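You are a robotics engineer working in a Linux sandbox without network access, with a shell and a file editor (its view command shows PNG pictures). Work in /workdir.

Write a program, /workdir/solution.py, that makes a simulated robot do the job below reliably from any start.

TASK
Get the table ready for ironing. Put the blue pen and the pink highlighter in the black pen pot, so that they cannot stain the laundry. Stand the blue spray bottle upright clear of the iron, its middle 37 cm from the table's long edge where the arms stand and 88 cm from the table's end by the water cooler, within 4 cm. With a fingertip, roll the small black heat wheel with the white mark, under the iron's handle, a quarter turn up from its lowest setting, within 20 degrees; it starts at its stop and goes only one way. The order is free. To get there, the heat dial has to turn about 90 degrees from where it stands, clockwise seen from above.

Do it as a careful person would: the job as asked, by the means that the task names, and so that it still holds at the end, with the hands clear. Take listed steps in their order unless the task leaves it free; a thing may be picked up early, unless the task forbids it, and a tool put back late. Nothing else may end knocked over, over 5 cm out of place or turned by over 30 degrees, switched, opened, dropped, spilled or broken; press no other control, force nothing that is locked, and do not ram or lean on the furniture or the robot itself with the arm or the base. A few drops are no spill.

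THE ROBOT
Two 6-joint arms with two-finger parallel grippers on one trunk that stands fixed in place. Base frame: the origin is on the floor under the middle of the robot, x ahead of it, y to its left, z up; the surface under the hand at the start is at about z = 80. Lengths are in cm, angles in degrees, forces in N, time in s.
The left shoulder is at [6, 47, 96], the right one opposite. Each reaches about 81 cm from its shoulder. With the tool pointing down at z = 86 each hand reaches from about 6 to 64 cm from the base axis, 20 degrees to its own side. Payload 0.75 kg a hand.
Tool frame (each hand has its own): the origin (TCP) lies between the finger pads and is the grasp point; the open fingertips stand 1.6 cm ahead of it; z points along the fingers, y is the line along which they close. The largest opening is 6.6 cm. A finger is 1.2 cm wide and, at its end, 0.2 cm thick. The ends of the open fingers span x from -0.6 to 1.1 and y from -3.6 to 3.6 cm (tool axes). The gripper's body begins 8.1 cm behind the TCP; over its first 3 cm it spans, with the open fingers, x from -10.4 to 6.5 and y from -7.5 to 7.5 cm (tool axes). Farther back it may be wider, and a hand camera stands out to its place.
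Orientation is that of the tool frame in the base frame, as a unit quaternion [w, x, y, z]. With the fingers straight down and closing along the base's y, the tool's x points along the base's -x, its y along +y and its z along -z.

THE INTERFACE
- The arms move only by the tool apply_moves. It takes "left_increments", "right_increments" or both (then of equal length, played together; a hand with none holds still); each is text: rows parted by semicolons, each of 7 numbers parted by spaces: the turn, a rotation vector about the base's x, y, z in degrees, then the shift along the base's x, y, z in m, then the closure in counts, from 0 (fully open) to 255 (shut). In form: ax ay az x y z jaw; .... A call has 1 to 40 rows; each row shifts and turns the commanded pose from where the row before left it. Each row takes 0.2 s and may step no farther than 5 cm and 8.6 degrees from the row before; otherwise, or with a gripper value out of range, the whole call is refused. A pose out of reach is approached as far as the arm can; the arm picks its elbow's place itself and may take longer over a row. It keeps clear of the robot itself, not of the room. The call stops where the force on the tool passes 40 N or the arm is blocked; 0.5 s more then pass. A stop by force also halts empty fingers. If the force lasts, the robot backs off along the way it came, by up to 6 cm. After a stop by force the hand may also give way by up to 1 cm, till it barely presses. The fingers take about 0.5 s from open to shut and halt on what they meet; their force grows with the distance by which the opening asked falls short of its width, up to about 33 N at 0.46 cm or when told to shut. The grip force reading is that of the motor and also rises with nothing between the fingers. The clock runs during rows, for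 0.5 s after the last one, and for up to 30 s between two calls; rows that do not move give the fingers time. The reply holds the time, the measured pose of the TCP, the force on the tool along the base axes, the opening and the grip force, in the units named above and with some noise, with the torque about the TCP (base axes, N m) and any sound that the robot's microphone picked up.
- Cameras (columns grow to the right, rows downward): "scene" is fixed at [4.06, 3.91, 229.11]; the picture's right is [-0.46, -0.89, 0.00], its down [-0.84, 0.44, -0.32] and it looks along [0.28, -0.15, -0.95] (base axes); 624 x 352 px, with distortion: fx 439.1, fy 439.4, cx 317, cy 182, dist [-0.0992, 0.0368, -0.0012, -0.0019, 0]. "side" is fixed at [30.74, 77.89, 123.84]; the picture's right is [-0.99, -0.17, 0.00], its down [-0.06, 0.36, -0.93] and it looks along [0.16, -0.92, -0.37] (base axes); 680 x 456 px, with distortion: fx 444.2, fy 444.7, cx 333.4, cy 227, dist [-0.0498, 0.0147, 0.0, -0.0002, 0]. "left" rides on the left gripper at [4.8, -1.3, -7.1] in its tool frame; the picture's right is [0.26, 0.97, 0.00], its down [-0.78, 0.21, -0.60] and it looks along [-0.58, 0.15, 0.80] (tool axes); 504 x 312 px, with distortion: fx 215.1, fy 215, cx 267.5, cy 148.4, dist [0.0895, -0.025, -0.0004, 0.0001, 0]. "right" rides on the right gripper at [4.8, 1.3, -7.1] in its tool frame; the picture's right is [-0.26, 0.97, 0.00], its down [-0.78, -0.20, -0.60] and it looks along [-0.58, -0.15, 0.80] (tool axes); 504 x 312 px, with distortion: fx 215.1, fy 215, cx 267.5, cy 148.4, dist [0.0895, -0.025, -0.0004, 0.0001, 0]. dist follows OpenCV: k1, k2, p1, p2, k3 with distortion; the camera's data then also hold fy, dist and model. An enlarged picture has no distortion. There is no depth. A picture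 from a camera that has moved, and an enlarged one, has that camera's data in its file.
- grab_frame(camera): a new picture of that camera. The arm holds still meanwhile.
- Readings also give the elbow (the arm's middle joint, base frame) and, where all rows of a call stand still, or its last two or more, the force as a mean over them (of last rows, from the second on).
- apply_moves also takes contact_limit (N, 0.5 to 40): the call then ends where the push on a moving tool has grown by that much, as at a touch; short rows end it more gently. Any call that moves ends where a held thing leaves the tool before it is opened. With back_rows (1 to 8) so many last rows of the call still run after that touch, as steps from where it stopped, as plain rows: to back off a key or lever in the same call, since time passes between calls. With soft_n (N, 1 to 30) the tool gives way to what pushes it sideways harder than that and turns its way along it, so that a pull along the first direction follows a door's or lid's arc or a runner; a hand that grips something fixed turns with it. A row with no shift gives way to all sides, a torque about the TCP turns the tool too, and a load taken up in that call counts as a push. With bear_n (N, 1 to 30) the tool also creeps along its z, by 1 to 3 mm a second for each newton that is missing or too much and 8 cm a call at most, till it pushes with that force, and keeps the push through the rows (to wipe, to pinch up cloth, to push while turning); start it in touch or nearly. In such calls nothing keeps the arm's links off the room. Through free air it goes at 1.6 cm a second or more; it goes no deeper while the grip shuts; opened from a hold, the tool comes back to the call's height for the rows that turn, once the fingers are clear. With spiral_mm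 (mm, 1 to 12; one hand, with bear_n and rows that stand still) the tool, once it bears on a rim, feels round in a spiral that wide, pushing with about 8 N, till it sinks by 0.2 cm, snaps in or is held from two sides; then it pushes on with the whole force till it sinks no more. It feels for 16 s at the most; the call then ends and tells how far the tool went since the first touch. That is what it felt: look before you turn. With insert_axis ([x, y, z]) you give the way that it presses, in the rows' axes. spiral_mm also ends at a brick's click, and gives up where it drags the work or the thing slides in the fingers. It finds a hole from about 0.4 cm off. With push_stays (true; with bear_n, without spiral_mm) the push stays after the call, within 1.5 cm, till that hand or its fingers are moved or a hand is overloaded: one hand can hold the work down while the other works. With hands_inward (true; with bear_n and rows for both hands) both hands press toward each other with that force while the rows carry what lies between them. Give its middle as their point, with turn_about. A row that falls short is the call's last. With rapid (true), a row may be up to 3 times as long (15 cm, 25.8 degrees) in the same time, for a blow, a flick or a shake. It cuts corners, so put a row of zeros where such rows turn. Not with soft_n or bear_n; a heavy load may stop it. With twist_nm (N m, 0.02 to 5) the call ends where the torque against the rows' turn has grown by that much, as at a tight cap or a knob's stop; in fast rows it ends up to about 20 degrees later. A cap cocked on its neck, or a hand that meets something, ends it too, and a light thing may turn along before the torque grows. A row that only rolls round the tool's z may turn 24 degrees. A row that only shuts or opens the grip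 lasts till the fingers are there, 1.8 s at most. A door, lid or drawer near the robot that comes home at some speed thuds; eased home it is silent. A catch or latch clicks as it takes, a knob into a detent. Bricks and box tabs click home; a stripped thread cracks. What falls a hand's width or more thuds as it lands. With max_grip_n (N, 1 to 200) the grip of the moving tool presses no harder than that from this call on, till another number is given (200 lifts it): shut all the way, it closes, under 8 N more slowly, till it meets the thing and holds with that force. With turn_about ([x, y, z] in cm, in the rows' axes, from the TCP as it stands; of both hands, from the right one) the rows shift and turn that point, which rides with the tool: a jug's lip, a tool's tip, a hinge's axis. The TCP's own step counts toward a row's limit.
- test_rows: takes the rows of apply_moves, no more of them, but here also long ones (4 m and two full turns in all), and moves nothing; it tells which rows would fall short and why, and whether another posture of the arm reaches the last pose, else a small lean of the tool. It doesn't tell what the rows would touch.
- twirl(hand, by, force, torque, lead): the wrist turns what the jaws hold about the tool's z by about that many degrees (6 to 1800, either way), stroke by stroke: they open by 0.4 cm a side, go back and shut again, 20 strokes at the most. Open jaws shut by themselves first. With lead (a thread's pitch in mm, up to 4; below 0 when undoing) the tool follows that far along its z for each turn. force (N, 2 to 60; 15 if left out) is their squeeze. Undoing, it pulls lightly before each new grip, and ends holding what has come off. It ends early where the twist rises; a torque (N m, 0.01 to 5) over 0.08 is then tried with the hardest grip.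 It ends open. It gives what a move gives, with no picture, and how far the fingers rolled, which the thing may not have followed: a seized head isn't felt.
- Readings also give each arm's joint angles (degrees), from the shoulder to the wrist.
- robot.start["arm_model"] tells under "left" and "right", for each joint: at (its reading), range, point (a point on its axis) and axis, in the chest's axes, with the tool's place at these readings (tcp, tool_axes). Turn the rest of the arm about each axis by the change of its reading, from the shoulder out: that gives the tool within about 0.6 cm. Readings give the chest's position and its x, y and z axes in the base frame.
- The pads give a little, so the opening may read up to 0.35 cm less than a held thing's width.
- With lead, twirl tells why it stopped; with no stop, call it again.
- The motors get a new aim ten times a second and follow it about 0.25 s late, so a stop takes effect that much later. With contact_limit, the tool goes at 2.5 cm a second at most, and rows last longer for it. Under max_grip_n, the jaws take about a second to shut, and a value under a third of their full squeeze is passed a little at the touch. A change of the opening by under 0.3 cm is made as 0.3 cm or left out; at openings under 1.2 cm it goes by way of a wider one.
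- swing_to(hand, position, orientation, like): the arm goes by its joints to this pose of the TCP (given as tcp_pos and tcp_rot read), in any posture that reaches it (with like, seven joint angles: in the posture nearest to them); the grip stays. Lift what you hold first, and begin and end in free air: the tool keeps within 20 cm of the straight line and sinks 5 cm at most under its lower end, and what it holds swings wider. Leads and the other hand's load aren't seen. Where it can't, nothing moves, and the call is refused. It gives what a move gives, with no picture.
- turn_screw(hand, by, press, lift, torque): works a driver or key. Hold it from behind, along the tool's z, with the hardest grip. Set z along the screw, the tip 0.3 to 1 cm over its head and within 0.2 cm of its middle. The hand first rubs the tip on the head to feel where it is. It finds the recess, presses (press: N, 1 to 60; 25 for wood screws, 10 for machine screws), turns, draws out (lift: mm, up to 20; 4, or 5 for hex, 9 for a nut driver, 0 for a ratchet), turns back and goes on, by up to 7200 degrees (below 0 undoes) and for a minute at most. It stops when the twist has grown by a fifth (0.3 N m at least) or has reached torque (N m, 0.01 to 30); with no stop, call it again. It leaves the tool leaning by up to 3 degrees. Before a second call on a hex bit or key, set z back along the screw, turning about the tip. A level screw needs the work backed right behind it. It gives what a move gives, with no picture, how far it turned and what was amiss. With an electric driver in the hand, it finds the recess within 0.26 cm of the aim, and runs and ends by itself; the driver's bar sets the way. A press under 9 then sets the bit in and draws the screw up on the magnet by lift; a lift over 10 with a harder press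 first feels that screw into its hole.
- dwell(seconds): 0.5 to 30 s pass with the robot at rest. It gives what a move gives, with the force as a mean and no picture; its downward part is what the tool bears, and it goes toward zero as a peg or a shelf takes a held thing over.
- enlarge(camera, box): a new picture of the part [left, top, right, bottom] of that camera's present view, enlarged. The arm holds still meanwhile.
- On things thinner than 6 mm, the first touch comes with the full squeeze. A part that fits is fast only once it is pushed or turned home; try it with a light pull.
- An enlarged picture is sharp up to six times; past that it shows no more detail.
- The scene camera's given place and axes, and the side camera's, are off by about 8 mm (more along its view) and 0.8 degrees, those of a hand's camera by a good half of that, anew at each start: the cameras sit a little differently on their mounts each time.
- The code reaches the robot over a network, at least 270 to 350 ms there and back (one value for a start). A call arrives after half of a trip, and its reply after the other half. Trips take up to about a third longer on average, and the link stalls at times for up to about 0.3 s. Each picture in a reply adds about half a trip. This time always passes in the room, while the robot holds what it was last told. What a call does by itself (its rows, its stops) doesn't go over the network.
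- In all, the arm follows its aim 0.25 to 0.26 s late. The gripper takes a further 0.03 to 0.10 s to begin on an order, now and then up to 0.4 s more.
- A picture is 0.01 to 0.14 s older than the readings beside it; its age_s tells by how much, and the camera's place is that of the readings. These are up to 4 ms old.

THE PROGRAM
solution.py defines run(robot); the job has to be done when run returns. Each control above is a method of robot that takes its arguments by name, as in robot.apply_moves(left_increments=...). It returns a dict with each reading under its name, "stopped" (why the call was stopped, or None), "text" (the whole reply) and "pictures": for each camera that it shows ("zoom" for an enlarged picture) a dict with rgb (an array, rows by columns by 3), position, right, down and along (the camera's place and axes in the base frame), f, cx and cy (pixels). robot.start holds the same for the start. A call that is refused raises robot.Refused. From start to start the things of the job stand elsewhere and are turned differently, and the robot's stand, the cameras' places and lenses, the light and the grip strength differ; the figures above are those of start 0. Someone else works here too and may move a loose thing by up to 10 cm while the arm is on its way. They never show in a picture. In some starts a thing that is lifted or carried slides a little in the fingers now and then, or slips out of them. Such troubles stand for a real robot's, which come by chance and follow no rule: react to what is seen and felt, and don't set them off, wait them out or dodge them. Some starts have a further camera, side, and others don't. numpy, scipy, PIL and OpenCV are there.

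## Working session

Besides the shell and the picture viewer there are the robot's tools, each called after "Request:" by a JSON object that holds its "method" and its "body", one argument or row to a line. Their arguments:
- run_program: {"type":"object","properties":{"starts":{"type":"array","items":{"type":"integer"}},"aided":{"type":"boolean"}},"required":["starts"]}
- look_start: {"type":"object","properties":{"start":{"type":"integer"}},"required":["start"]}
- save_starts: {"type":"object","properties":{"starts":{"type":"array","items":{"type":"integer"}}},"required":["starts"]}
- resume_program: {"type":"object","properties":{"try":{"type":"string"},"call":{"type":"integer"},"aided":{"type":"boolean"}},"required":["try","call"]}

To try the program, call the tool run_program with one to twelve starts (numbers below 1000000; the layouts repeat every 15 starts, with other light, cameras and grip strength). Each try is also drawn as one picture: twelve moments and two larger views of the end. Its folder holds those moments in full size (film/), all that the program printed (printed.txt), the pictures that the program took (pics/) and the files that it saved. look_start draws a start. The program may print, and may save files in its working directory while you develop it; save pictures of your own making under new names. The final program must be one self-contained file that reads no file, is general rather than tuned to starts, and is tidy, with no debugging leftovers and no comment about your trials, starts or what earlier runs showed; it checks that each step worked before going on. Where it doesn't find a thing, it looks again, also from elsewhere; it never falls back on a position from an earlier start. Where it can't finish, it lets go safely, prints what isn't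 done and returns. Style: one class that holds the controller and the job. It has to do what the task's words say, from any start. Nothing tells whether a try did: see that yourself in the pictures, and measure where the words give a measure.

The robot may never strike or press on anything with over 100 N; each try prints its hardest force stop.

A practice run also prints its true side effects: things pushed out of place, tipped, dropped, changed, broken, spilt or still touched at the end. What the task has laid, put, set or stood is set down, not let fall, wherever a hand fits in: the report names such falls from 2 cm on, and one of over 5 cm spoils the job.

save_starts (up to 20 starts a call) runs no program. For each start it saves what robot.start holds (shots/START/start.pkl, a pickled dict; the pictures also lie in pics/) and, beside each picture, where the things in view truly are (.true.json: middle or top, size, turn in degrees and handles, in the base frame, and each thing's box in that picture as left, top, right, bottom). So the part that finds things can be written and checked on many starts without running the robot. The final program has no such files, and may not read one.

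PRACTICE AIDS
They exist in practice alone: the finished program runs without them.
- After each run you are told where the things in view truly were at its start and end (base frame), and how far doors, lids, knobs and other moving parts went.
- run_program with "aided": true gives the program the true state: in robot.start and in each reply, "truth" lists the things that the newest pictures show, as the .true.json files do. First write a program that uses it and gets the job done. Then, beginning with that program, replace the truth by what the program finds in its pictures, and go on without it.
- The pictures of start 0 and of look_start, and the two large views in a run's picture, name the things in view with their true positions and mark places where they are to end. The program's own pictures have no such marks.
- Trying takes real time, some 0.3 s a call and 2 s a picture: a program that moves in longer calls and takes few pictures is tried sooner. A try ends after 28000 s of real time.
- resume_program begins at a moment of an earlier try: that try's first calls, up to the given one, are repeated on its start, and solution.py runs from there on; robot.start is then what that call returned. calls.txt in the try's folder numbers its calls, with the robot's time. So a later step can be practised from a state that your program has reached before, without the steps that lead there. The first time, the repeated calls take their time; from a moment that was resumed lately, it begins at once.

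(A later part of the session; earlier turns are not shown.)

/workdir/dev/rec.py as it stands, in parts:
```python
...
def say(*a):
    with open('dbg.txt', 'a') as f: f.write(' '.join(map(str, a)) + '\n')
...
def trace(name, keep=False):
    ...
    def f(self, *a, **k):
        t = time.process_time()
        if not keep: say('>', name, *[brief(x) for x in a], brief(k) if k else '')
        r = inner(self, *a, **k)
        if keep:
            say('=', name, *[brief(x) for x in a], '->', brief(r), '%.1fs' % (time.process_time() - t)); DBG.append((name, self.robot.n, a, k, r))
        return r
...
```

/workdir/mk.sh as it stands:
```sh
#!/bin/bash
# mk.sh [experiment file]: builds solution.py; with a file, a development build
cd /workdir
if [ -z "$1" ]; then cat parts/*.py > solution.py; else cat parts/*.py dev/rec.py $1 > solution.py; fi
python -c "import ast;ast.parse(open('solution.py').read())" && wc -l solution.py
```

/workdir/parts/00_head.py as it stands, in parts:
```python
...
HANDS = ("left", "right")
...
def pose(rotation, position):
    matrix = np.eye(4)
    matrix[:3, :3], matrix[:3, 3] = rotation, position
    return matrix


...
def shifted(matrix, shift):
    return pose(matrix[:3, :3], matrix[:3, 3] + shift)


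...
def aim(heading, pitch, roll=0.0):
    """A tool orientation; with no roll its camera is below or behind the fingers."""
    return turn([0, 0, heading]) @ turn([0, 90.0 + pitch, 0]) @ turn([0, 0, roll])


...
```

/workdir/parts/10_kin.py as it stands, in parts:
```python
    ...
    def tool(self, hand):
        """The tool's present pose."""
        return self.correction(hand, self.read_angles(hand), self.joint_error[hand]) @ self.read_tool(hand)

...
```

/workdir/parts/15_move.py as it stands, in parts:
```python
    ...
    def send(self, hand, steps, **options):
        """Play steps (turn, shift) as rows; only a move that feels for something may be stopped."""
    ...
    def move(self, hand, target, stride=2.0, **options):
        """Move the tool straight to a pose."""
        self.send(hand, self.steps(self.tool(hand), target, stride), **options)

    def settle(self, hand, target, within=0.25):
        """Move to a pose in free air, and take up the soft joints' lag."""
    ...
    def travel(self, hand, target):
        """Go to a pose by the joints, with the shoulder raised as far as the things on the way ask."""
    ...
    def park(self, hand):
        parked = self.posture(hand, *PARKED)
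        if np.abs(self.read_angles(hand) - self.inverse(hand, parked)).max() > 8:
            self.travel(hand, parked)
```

```bash
cd /workdir && sed -i "s/DBG.append((name, self.robot.n, a, k, r))/DBG.append((name, self.robot.n, [x for x in a if not callable(x)], k, r))/" dev/rec.py; grep -v "grab_frame\|enlarge\|^= find " runs/009_start3/dbg.txt | sed 's/  */ /g' | cut -c1-170 | sed -n '38,175p'
```

```text
> travel left <35.82 89.61 106.00 h55 p75.0 r-0> 
 #48 t105 l rows12 <35.49 89.48 105.67 h56 p75.1 r1> F [-12 -19 -10] w 6.6 0 q [-56 22 62 4 82 -2] 
> observe 
> travel left <28.11 62.50 112.00 h35 p90.0 r0> 
 #50 t109 l rows13 <28.77 63.24 112.27 h35 p89.8 r0> F [12 10 9] w 6.6 0 q [-36 -14 93 4 101 -2] 
> put_away bottle 
= plan bottle -> [left, <0.30 0.00 17.10 h-164 p45.0 r-0>, False] 2.1s
> travel left <49.55 1.72 103.46 h-74 p45.0 r0> 
 #58 t124 l rows28 <48.73 1.11 103.59 h-74 p44.7 r-0> F [-13 10 -2] w 6.6 0 q [ 39 31 61 34 53 -48] 
= find_in_pot pen [pic:scene, pic:scene] -> [0.0, <46.85 17.62 87.14 h-55 p-22.1 r180>] 0.0s
> take left bottle <0.30 0.00 17.10 h-164 p45.0 r-0> 
 #61 t127 l rows1 <49.71 1.73 103.25 h-75 p45.6 r-0> F [-22 15 -7] w 6.6 0 q [ 38 32 58 34 56 -49] 
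 #62 t129 l rows5 <51.54 -4.16 96.87 h-76 p44.9 r-0> F [-24 22 -5] w 6.6 0 q [ 41 48 43 33 54 -47] 
 #63 t130 l rows1 <51.35 -4.64 96.89 h-75 p44.6 r0> F [-1 2 2] w 6.6 0 q [ 42 48 43 33 53 -46] 
 #64 t131 l rows1 <51.33 -4.59 96.76 h-75 p45.0 r0> F [-2 1 0] w 6.6 0 q [ 42 48 43 32 53 -45] 
 #65 t132 l rows1 <51.08 -4.53 96.88 h-76 p45.7 r-0> F [-21 18 -6] w 6.6 0 q [ 42 48 42 32 54 -45] 
 #66 t134 l rows1 <51.16 -4.57 96.41 h-76 p45.1 r-0> F [ 3 -4 -2] w 6.6 0 q [ 42 48 44 33 53 -46] 
 #67 t135 l rows1 <51.15 -4.43 96.57 h-76 p45.5 r-0> F [-10 6 -7] w 6.6 0 q [ 42 48 43 33 54 -46] 
 #68 t137 l rows5 <51.18 -4.33 96.62 h-76 p45.6 r-1> F [-14 11 -2] w 1.83 33 q [ 41 48 43 33 54 -46] 
 * moved bottle [ 51. -5. 86.9 -90. 0. 0. ] -> [ 50.5 -4.7 87. -79. 1. 0. ]
 * moved trigger [51. -1.5 94.3 0. 0. -0. ] -> [49.8 -1.4 94.4 0. 0. -0. ]
 #69 t139 l rows5 <51.48 -4.24 102.00 h-74 p44.6 r1> F [-29 26 -11] w 1.83 33 q [ 41 48 33 29 62 -40] 
 ~ in hand bottle [51.1 -4.8 92.4] off [-0.69 -0.03 0.11] tool [ 0.03 -0.67 -0.19] yaw -78.0 tilt 2.0 exp 1
 * moved trigger [49.8 -1.4 94.4 0. 0. -0. ] -> [50.1 -1.4 99.8 0. 0. -0. ]
> carry_upright left <59.98 27.30 99.62 h-25 p45.6 r-1> 
 #70 t141 l rows19 <51.92 -2.90 99.51 h-73 p46.8 r-1> F [-26 22 -8] w 1.83 33 q [ 41 46 40 29 58 -40] STOP stopped in row 3 (left hand): the force on the tool passed its 
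 ~ in hand bottle [51.2 -3.1 89.9] off [-0.75 0.02 0.12] tool [ 0.1 -0.71 -0.25] yaw -76.0 tilt 2.0 exp 1
 * moved trigger [50.1 -1.4 99.8 0. 0. -0. ] -> [50.3 0. 97.4 0. 0. -0. ]
!! Setback: the left arm was stopped: stopped in row 3 (left hand): the force on the tool passed its limit at 40 N (the readings are from after the stop); the commanded p
> recover 
> carry_upright left <34.55 -3.28 99.62 h-79 p45.6 r-1> 
 #71 t146 l rows10 <34.47 -3.68 98.05 h-82 p47.1 r-2> F [ 15 -18 -3] w 1.8 33 q [ 54 22 85 34 38 -46] 
 ~ in hand bottle [33.7 -3.7 88.4] off [-0.7 0.17 0.08] tool [ 0.17 -0.67 -0.24] yaw -83.0 tilt 2.0 exp 2
 * moved trigger [50.3 0. 97.4 0. 0. -0. ] -> [33.3 -0.5 96. 0. 0. -0. ]
= find_in_pot pen [pic:scene, pic:scene] -> [0.034634996, <47.54 17.66 86.75 h-80 p-28.4 r-180>] 0.0s
= bring left <function IroningJob.put_aside.<locals>.<lambda> at 0x7f74f8 -> <34.63 -3.70 80.00 h-78 p-90.0 r180> 4.5s
> set_down left <34.63 -3.70 80.00 h-78 p-90.0 r180> 
 #74 t151 l rows1 <34.69 -3.51 99.70 h-79 p45.2 r-1> F [ 15 -18 -2] w 1.8 33 q [ 54 20 85 33 36 -44] 
 ~ in hand bottle [34.1 -3.8 90. ] off [-0.7 0.19 0.02] tool [ 0.22 -0.65 -0.24] yaw -81.0 tilt 1.0 exp 0
 * moved trigger [33.3 -0.5 95.9 0. 0. -0. ] -> [33.4 -0.4 97.5 0. 0. -0. ]
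 #75 t152 l rows1 <34.54 -3.37 99.56 h-79 p45.6 r-1> F [ 15 -19 -2] w 1.8 32 q [ 54 20 86 33 36 -43] 
 ~ in hand bottle [33.9 -3.6 89.9] off [-0.73 0.19 0.06] tool [ 0.2 -0.67 -0.27] yaw -81.0 tilt 1.0 exp 0
> lower left <34.55 -3.28 96.62 h-79 p45.6 r-1> 0.40 
 #76 t155 l rows10 <34.06 -3.08 97.79 h-79 p44.6 r-0> F [ 1 -4 0] w 1.8 33 q [ 54 20 90 37 32 -49] STOP stopped in row 10 (left hand): the force on the tool changed by as
 ~ in hand bottle [33.5 -3.5 88.2] off [-0.76 0.15 0.13] tool [ 0.12 -0.71 -0.3 ] yaw -81.0 tilt 1.0 exp 1
 * moved trigger [33.2 -0.3 97.4 0. 0. -0. ] -> [32.8 0. 95.6 0. 0. -0. ]
 #77 t156 l rows5 <34.00 -3.02 97.52 h-79 p44.5 r-0> F [-1 -1 -2] w 1.8 33 q [ 54 20 91 38 32 -50] STOP stopped in row 2 (left hand): the force on the tool changed by as 
 ~ in hand bottle [33.5 -3.4 87.9] off [-0.71 0.22 0.09] tool [ 0.18 -0.66 -0.31] yaw -81.0 tilt 1.0 exp 1
 * moved trigger [32.8 0. 95.6 0. 0. -0. ] -> [32.8 0.1 95.3 0. 0. -0. ]
 #78 t157 l rows5 <34.06 -3.04 97.55 h-79 p44.2 r0> F [ 5 -5 1] w 1.8 33 q [ 54 20 91 39 32 -51] STOP stopped in row 2 (left hand): the force on the tool changed by as mu
 ~ in hand bottle [33.5 -3.5 87.9] off [-0.78 0.17 0.06] tool [ 0.18 -0.73 -0.26] yaw -81.0 tilt 2.0 exp 2
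 #79 t159 l rows5 <34.09 -3.00 97.52 h-79 p44.4 r-0> F [ 0 -2 2] w 6.58 0 q [ 54 20 91 38 32 -50] 
 * moved bottle [ 33.5 -3.5 87.9 -81. 2. 0. ] -> [ 33.7 -3.5 86.9 -81. 0. 0. ]
 * moved trigger [32.8 0. 95.3 0. 0. -0. ] -> [33.2 -0.1 94.3 0. 0. -0. ]
 #80 t162 l rows7 <33.79 0.02 102.19 h-79 p45.1 r-1> F [ 11 -15 -1] w 6.58 0 q [ 52 13 92 34 38 -46] 
 #81 t164 l rows4 <33.24 2.82 108.57 h-79 p45.5 r-1> F [-1 -1 -9] w 6.58 0 q [ 50 6 89 30 48 -40] 
> observe 
> travel left <28.11 62.50 112.00 h35 p90.0 r0> 
 #82 t170 l rows29 <28.67 62.95 114.21 h61 p88.3 r27> F [10 6 5] w 6.58 0 q [-35 -15 90 3 104 -3] 
> put_away highlighter 
= plan highlighter -> [right, <4.62 -0.00 1.62 h180 p70.0 r180>, False] 0.2s
> travel right <38.81 -30.68 90.62 h6 p70.0 r180> 
 #90 t185 r rows40 <41.38 -38.81 94.91 h-13 p74.3 r-153> F [3 0 7] w 6.6 0 q [ 16 -4 118 -9 54 -119] 
 #91 t188 r rows10 <38.80 -30.72 90.98 h6 p70.9 r-180> F [3 1 7] w 6.6 0 q [ 30 -1 124 -11 42 -147] 
= find_in_pot highlighter [pic:scene, pic:scene] -> [0.0, <46.63 17.63 86.36 h-55 p-20.2 r180>] 0.0s
= find_in_pot pen [pic:scene, pic:scene] -> [0.006571093, <47.63 16.99 87.01 h-80 p-24.4 r-180>] 0.0s
> take right highlighter <4.62 -0.00 1.62 h180 p70.0 r180> 
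 #95 t192 r rows1 <38.33 -30.80 90.28 h6 p70.8 r179> F [7 3 4] w 6.6 0 q [ 30 -1 126 -12 40 -148] 
 #96 t193 r rows3 <38.44 -30.66 85.78 h7 p69.6 r-179> F [4 1 7] w 4.71 0 q [ 30 4 130 -16 29 -142] 
 #97 t194 r rows1 <38.32 -30.77 85.57 h7 p69.8 r-179> F [3 3 6] w 4.71 0 q [ 30 5 130 -16 29 -142] 
> lower right <38.41 -30.83 81.62 h6 p70.0 r180> 0.40 
 #98 t196 r rows3 <38.39 -30.89 84.19 h7 p69.9 r-179> F [3 2 7] w 4.71 0 q [ 30 7 131 -18 26 -140] 
 #99 t199 r rows9 <38.34 -30.87 81.72 h7 p70.0 r-179> F [0 2 4] w 4.73 1 q [ 30 11 132 -22 22 -135] STOP stopped in row 9 (right hand): the force on the tool changed by a
 #100 t201 r rows5 <38.30 -30.93 81.73 h6 p70.1 r-179> F [2 1 1] w 1.47 33 q [ 30 11 132 -22 22 -135] 
 #101 t203 r rows9 <38.00 -31.23 88.90 h4 p71.0 r178> F [ 0 -1 -10] w 1.45 33 q [ 30 0 128 -13 38 -145] 
 ~ in hand highlighter [ 42.5 -30.9 88.1] off [-0.2 -0.12 0.16] tool [-0.15 0.1 -0.22] yaw 6.0 tilt 1.0 exp 1
> travel right <45.61 15.53 104.22 h60 p30.0 r-0> 
 #102 t210 r rows32 <46.84 12.38 113.22 h56 p27.9 r-10> F [ 0 -1 2] w 1.45 33 q [ 54 51 14 2 54 -11] 
 ~ in hand highlighter [ 47.6 11.8 108.5] off [ 0.04 -0.39 0.03] tool [ 0.15 -0.23 -0.28] yaw -65.0 tilt 84.0 exp 78
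= find_in_pot pen [pic:scene, pic:scene] -> [0.0, <46.85 17.82 87.14 h-55 p-22.1 r180>] 0.0s
= bring right <bound method IroningJob.goal_places of <<run_path>.IroningJ -> <46.05 16.29 86.46 h-120 p-10.1 r-180> 1.4s
> set_down right <46.05 16.29 86.46 h-120 p-10.1 r-180> 
 #105 t214 r rows5 <45.42 15.39 104.69 h60 p29.5 r0> F [6 8 7] w 1.45 33 q [56 49 34 6 38 -6] 
 ~ in hand highlighter [45.3 15.1 99.4] off [-0.15 -0.36 -0.48] tool [ 0.6 -0.05 -0.1 ] yaw -122.0 tilt 82.0 exp 80
 #106 t215 r rows1 <45.38 15.48 104.13 h60 p30.0 r0> F [-16 -22 -4] w 1.45 33 q [56 50 34 6 37 -6] 
 ~ in hand highlighter [45.2 15.2 98.8] off [-0.18 -0.33 -0.51] tool [ 0.63 -0.01 -0.07] yaw -123.0 tilt 82.0 exp 80
> lower right <45.61 15.53 91.42 h60 p30.0 r-0> 0.40 
 #107 t216 r rows3 <45.43 15.57 102.47 h60 p30.1 r1> F [ 8 11 7] w 1.45 33 q [56 50 38 6 34 -6] 
 ~ in hand highlighter [45.2 15.3 97.2] off [-0.21 -0.31 -0.45] tool [ 0.58 0.02 -0.1 ] yaw -124.0 tilt 82.0 exp 80
 #108 t218 r rows33 <45.39 15.48 101.30 h60 p30.6 r0> F [-11 -16 -4] w 1.45 33 q [56 50 40 6 33 -7] STOP stopped in row 5 (right hand): the force on the tool changed by a
 ~ in hand highlighter [45.2 15.1 96. ] off [-0.18 -0.37 -0.48] tool [ 0.62 -0.03 -0.11] yaw -122.0 tilt 81.0 exp 79
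 #109 t219 r rows30 <45.37 15.52 101.22 h60 p30.7 r0> F [-14 -19 -6] w 1.45 33 q [56 50 40 6 33 -7] STOP stopped in row 3 (right hand): the force on the tool changed by a
 ~ in hand highlighter [45.1 15.2 95.9] off [-0.23 -0.32 -0.5 ] tool [ 0.63 0.04 -0.08] yaw -124.0 tilt 81.0 exp 79
 #110 t220 r rows2 <45.64 15.56 105.00 h59 p29.3 r0> F [-18 -28 -7] w 1.45 33 q [56 50 31 5 39 -5] 
 ~ in hand highlighter [45.5 15.3 99.7] off [-0.18 -0.34 -0.48] tool [ 0.61 -0.01 -0.1 ] yaw -122.0 tilt 82.0 exp 81
!! Setback: something is in the way of the highlighter
> recover 
> travel right <39.18 -17.35 84.73 h160 p70.1 r-179> 
 #111 t230 r rows40 <40.17 -16.44 92.84 h134 p75.0 r153> F [3 2 5] w 1.45 33 q [34 24 84 17 77 49] 
 ~ in hand highlighter [ 35. -14.7 91. ] off [-0.89 0.02 -0.45] tool [ 0.73 -0.33 0.6 ] yaw 159.0 tilt 13.0 exp 6
 #112 t231 r rows3 <39.05 -17.34 86.03 h161 p71.4 r-179> F [4 2 5] w 1.45 33 q [34 32 85 17 76 49] 
 ~ in hand highlighter [ 33.7 -15.7 84.7] off [-0.92 0.03 -0.34] tool [ 0.72 -0.29 0.6 ] yaw 160.0 tilt 7.0 exp 1
= find_in_pot pen [pic:scene, pic:scene] -> [0.0115397405, <47.60 17.13 87.14 h-75 p-22.1 r180>] 0.0s
= bring right <function IroningJob.put_aside.<locals>.<lambda> at 0x7f74f8 -> <34.74 -15.70 80.00 h160 p-90.0 r180> 1.8s
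> set_down right <34.74 -15.70 80.00 h160 p-90.0 r180> 
 #115 t235 r rows1 <39.06 -17.43 84.61 h161 p70.1 r-178> F [-4 -2 4] w 1.45 33 q [34 34 85 18 76 48] 
 ~ in hand highlighter [ 33.6 -15.8 83.4] off [-1.02 -0.01 -0.33] tool [ 0.79 -0.36 0.64] yaw 160.0 tilt 5.0 exp 0
> lower right <39.18 -17.35 81.73 h160 p70.1 r-179> 0.40 
 #116 t236 r rows10 <39.10 -17.40 84.30 h161 p70.2 r-179> F [ 3 2 -2] w 1.45 33 q [34 34 85 18 75 48] STOP stopped in row 3 (right hand): the force on the tool changed by
 ~ in hand highlighter [ 33.7 -15.7 83.1] off [-0.97 0.06 -0.31] tool [ 0.76 -0.28 0.61] yaw 160.0 tilt 5.0 exp 0
 #117 t237 r rows9 <38.97 -17.47 84.33 h162 p69.8 r-177> F [-4 -2 0] w 1.45 33 q [34 34 85 18 76 48] STOP stopped in row 2 (right hand): the force on the tool changed by 
 ~ in hand highlighter [ 33.5 -15.8 83.1] off [-1.02 0.04 -0.38] tool [ 0.78 -0.31 0.7 ] yaw 160.0 tilt 5.0 exp 0
 #118 t238 r rows1 <38.96 -17.43 84.35 h162 p69.7 r-178> F [-3 -1 -3] w 1.45 33 q [34 34 85 18 76 48] 
 ~ in hand highlighter [ 33.5 -15.8 83.2] off [-1.02 -0.02 -0.31] tool [ 0.78 -0.36 0.62] yaw 159.0 tilt 5.0 exp 0
!! Setback: something is in the way of the highlighter
 #119 t241 r rows5 <38.96 -17.43 84.36 h162 p69.7 r-178> F [0 0 0] w 2.97 0 q [34 34 85 18 76 48] 
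 * moved highlighter [ 33.5 -15.8 83.2 159. 5. 0. ] -> [ 33.6 -15.8 80.9 160. 0. 0. ]
 #120 t244 r rows9 <41.28 -17.96 91.87 h163 p68.6 r-176> F [-3 -1 -9] w 2.97 0 q [32 32 73 17 91 50] 
> observe 
> travel right <28.11 -62.48 112.00 h-35 p90.0 r-0> 
 #121 t249 r rows22 <29.28 -62.63 113.68 h44 p87.3 r79> F [10 -6 7] w 2.97 0 q [-37 -14 90 4 104 -2] 
> put_away pen 
= plan pen -> [left, <5.10 -0.00 1.56 h180 p60.0 r180>, False] 0.1s
> travel left <47.83 35.15 90.56 h-83 p60.0 r180> 
 #129 t258 l rows14 <47.61 35.31 91.20 h-83 p61.1 r-180> F [4 1 7] w 6.58 0 q [ 2 16 103 37 61 81] 
> take left pen <5.10 -0.00 1.56 h180 p60.0 r180> 
 #133 t263 l rows1 <47.68 34.72 90.13 h-84 p60.2 r178> F [-13 2 2] w 6.58 0 q [ 3 18 103 38 60 81] 
 #134 t264 l rows1 <48.14 34.65 90.34 h-83 p60.0 r179> F [-16 0 0] w 6.58 0 q [ 3 18 102 39 60 81] 
 #135 t265 l rows3 <48.68 34.73 86.07 h-82 p59.5 r-178> F [4 0 7] w 3.98 0 q [ 2 23 104 42 54 74] 
 #136 t266 l rows1 <47.98 34.89 85.16 h-83 p60.1 r180> F [6 0 5] w 3.98 0 q [ 2 23 106 42 53 74] 
 #137 t267 l rows1 <47.89 34.89 85.14 h-83 p60.0 r179> F [-6 1 0] w 3.98 0 q [ 2 23 106 42 53 74] 
 #138 t268 l rows1 <47.97 34.85 85.26 h-83 p60.1 r179> F [-12 1 -2] w 3.98 0 q [ 2 23 105 42 53 75] 
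 #139 t269 l rows1 <48.03 34.83 85.35 h-83 p60.0 r179> F [-10 1 -3] w 3.98 0 q [ 2 23 105 42 53 75] 
 #140 t270 l rows1 <48.04 34.82 85.40 h-83 p60.0 r180> F [-3 1 -5] w 3.98 0 q [ 2 23 105 42 53 74] 
> lower left <48.13 34.80 81.56 h-83 p60.0 r180> 0.40 
 #141 t272 l rows3 <48.60 34.68 85.31 h-80 p59.8 r-177> F [0 0 6] w 3.98 0 q [ 3 23 105 43 52 73] 
 #142 t273 l rows12 <48.30 34.68 84.72 h-82 p59.8 r-179> F [-7 1 -4] w 3.98 0 q [ 3 24 105 43 52 73] STOP stopped in row 3 (left hand): the force on the tool changed by a
 #143 t275 l rows11 <48.26 34.78 84.67 h-82 p60.1 r-179> F [-4 0 1] w 3.98 0 q [ 3 24 105 42 52 73] STOP stopped in row 3 (left hand): the force on the tool changed by as
```

```bash
cd /workdir && grep -o "STOP.*" runs/009_start3/dbg.txt | sed 's/row [0-9]*/row N/' | sort | uniq -c | sort -rn | head -8; cat > dev/e5.py <<'E'
def experiment(j):
    for h in HANDS: j.park(h)
    h='left'; Z=(np.zeros(3),np.zeros(3))
    def show(tag):
        t=j.readings['text']; say(tag,'|',[l for l in t.split('\n') if not l.startswith(('left','right','chest','time'))])
    for x,y,p,r,hd in ((36,45,70,180,90),(42,-8,30,0,-57)):
      for rows,bear,ax in ((5,2,[0,0,-1]),(15,1,[0,0,-1]),(25,4,[0,0,-1])):
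        P=pose(aim(hd,p,r),[x,y,86 if p>50 else 90]); j.travel(h,shifted(P,[0,0,15])); j.settle(h,P,.5)
        say('--',rows,bear)
        try:
            j.send(h,[Z]*rows,bear_n=bear,insert_axis=ax); show('bear')
            j.send(h,[Z]*3); show('after')
        except (Setback,j.robot.Refused) as e: say('X',e)
        j.move(h,shifted(j.tool(h),[0,0,8]))
E
./mk.sh dev/e5.py
```

```text
     18 STOP stopped in row N (right hand): the force on the tool changed by as much as was asked; the commanded pose now lies on the row's line, as far along as the tool got 
     12 STOP stopped in row N (left hand): the force on the tool changed by as much as was asked; the commanded pose now lies on the row's line, as far along as the tool got 
      1 STOP stopped in row N (left hand): the held thing left the tool; the commanded pose is now the measured one 
      1 STOP stopped in row N (left hand): the force on the tool passed its limit at 40 N (the readings are from after the stop); the commanded pose is now the measured one 
1204 solution.py
```

Request:
{"method": "run_program", "body": {
  "starts": [3],
  "aided": true
}}

```text
start 3: the program ran to its end; ended at 83 s after 37 calls; force stops 0; side effects: none; picture: runs/010_start3/film.png
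truly, at the start (base frame, cm): heat dial middle [69.0, -21.0, 86.3], turned to 0.0 degrees (shut 0.0, open 210.0); pen middle [48.5, 29.4, 80.5], turned 98.0 degrees; pen pot middle [45.2, 15.0, 84.9], turned -173.0 degrees; highlighter middle [42.8, -30.4, 80.8], turned 5.0 degrees; blue spray bottle middle [51.0, -5.0, 86.9], turned -90.0 degrees; packing table top [84.0, 17.0, 80.0], turned -90.0 degrees; strip of tape middle [36.5, -79.8, 80.0], turned -90.0 degrees; trigger middle [51.0, -1.5, 94.3], turned to -0.0 degrees (shut 0.0, open 20.0); strip of tape middle [42.5, -79.8, 80.0], turned -90.0 degrees; spray head middle [51.0, -3.9, 89.5], turned -90.0 degrees; strip of tape middle [48.5, -79.8, 80.0], turned -90.0 degrees
truly, at the end (base frame, cm): heat dial middle [69.0, -21.0, 86.3], turned to 0.0 degrees (shut 0.0, open 210.0); pen middle [48.5, 29.4, 80.5], turned 98.0 degrees; pen pot middle [45.2, 15.0, 84.9], turned -173.0 degrees; highlighter middle [42.8, -30.4, 80.8], turned 5.0 degrees; blue spray bottle middle [51.0, -5.0, 86.9], turned -90.0 degrees; packing table top [84.0, 17.0, 80.0], turned -90.0 degrees; spray head middle [51.0, -3.9, 89.5], turned -90.0 degrees; trigger middle [51.0, -1.5, 94.3], turned to -0.0 degrees (shut 0.0, open 20.0); black iron middle [69.0, -23.3, 87.0], turned 90.0 degrees; strip of tape middle [36.5, -79.8, 80.0], turned -90.0 degrees; strip of tape middle [42.5, -79.8, 80.0], turned -90.0 degrees; strip of tape middle [48.5, -79.8, 80.0], turned -90.0 degrees
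truly, parts that move: heat dial turns from 0 (shut) to 210 (open) degrees: 0 at the start, 0 to 0 on the way, 0 at the end; trigger turns from 0 (shut) to 20 (open) degrees: -0 at the start, -0 to -0 on the way, -0 at the end
```

```bash
cd /workdir && sed 's/  */ /g' runs/010_start3/dbg.txt | cut -c1-330 | grep -B1 -A4 "^--"
```

```text
 #4 t14 l rows9 <36.28 44.96 85.94 h90 p69.9 r-180> F [ 3 -1 7] w 6.6 0 q [ 16 7 126 -24 56 -59] 
-- 5 2
 #5 t16 l rows5 <36.30 45.02 85.51 h89 p69.7 r180> F [3 0 8] w 6.6 0 q [ 16 7 126 -24 54 -58] 
bear | []
 #6 t18 l rows3 <36.23 45.05 85.42 h90 p69.6 r-180> F [1 0 6] w 6.6 0 q [ 16 8 126 -24 54 -58] 
after | []
--
 #10 t24 l rows1 <35.74 45.02 86.02 h90 p69.8 r-180> F [0 0 6] w 6.6 0 q [ 17 6 127 -24 56 -59] 
-- 15 1
 #11 t28 l rows15 <35.83 44.94 85.36 h91 p69.9 r-179> F [ 1 -1 7] w 6.6 0 q [ 17 7 127 -24 54 -58] 
bear | []
 #12 t30 l rows3 <35.81 44.95 85.33 h91 p69.9 r-179> F [1 0 7] w 6.6 0 q [ 17 7 127 -24 54 -58] 
after | []
--
 #16 t37 l rows1 <35.85 45.12 85.91 h91 p69.8 r-180> F [2 0 7] w 6.6 0 q [ 16 6 127 -24 56 -58] 
-- 25 4
 #17 t42 l rows25 <35.93 45.02 81.64 h90 p69.7 r180> F [ 3 -1 7] w 6.6 0 q [ 16 13 128 -27 48 -53] 
bear | []
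 #18 t44 l rows3 <35.89 45.03 81.61 h91 p69.6 r-180> F [ 3 -1 6] w 6.6 0 q [ 16 13 128 -27 48 -53] 
after | []
--
 #22 t54 l rows1 <41.85 -8.05 89.98 h-57 p29.4 r-0> F [-1 -1 5] w 6.6 0 q [57 38 85 -8 -4 8] 
-- 5 2
 #23 t56 l rows5 <41.79 -8.08 88.52 h-58 p29.7 r-0> F [ 2 -4 6] w 6.6 0 q [57 39 85 -8 -5 8] 
bear | []
 #24 t58 l rows3 <41.78 -8.04 88.43 h-58 p29.8 r-0> F [ 2 -2 5] w 6.6 0 q [57 39 85 -8 -5 8] 
after | []
--
 #27 t62 l rows1 <41.87 -8.06 89.91 h-57 p30.4 r-0> F [ 2 1 -6] w 6.6 0 q [ 57 38 84 -16 -2 15] 
-- 15 1
 #28 t66 l rows15 <42.30 -8.48 91.05 h-57 p27.0 r-0> F [ 0 -4 4] w 6.6 0 q [57 38 84 -5 -5 5] 
bear | []
 #29 t67 l rows3 <42.29 -8.46 91.00 h-57 p27.1 r-0> F [ 3 -5 4] w 6.6 0 q [57 38 84 -5 -5 5] 
after | []
--
 #34 t73 l rows1 <42.06 -7.92 90.21 h-57 p29.7 r0> F [0 0 4] w 6.6 0 q [57 38 85 -4 -3 4] 
-- 25 4
 #35 t79 l rows25 <41.95 -7.68 82.14 h-57 p30.3 r0> F [-2 3 6] w 6.6 0 q [ 57 47 85 0 -12 0] 
bear | []
 #36 t80 l rows3 <41.92 -7.68 82.07 h-57 p30.4 r0> F [-4 3 6] w 6.6 0 q [ 57 47 85 0 -12 0] 
after | []
```

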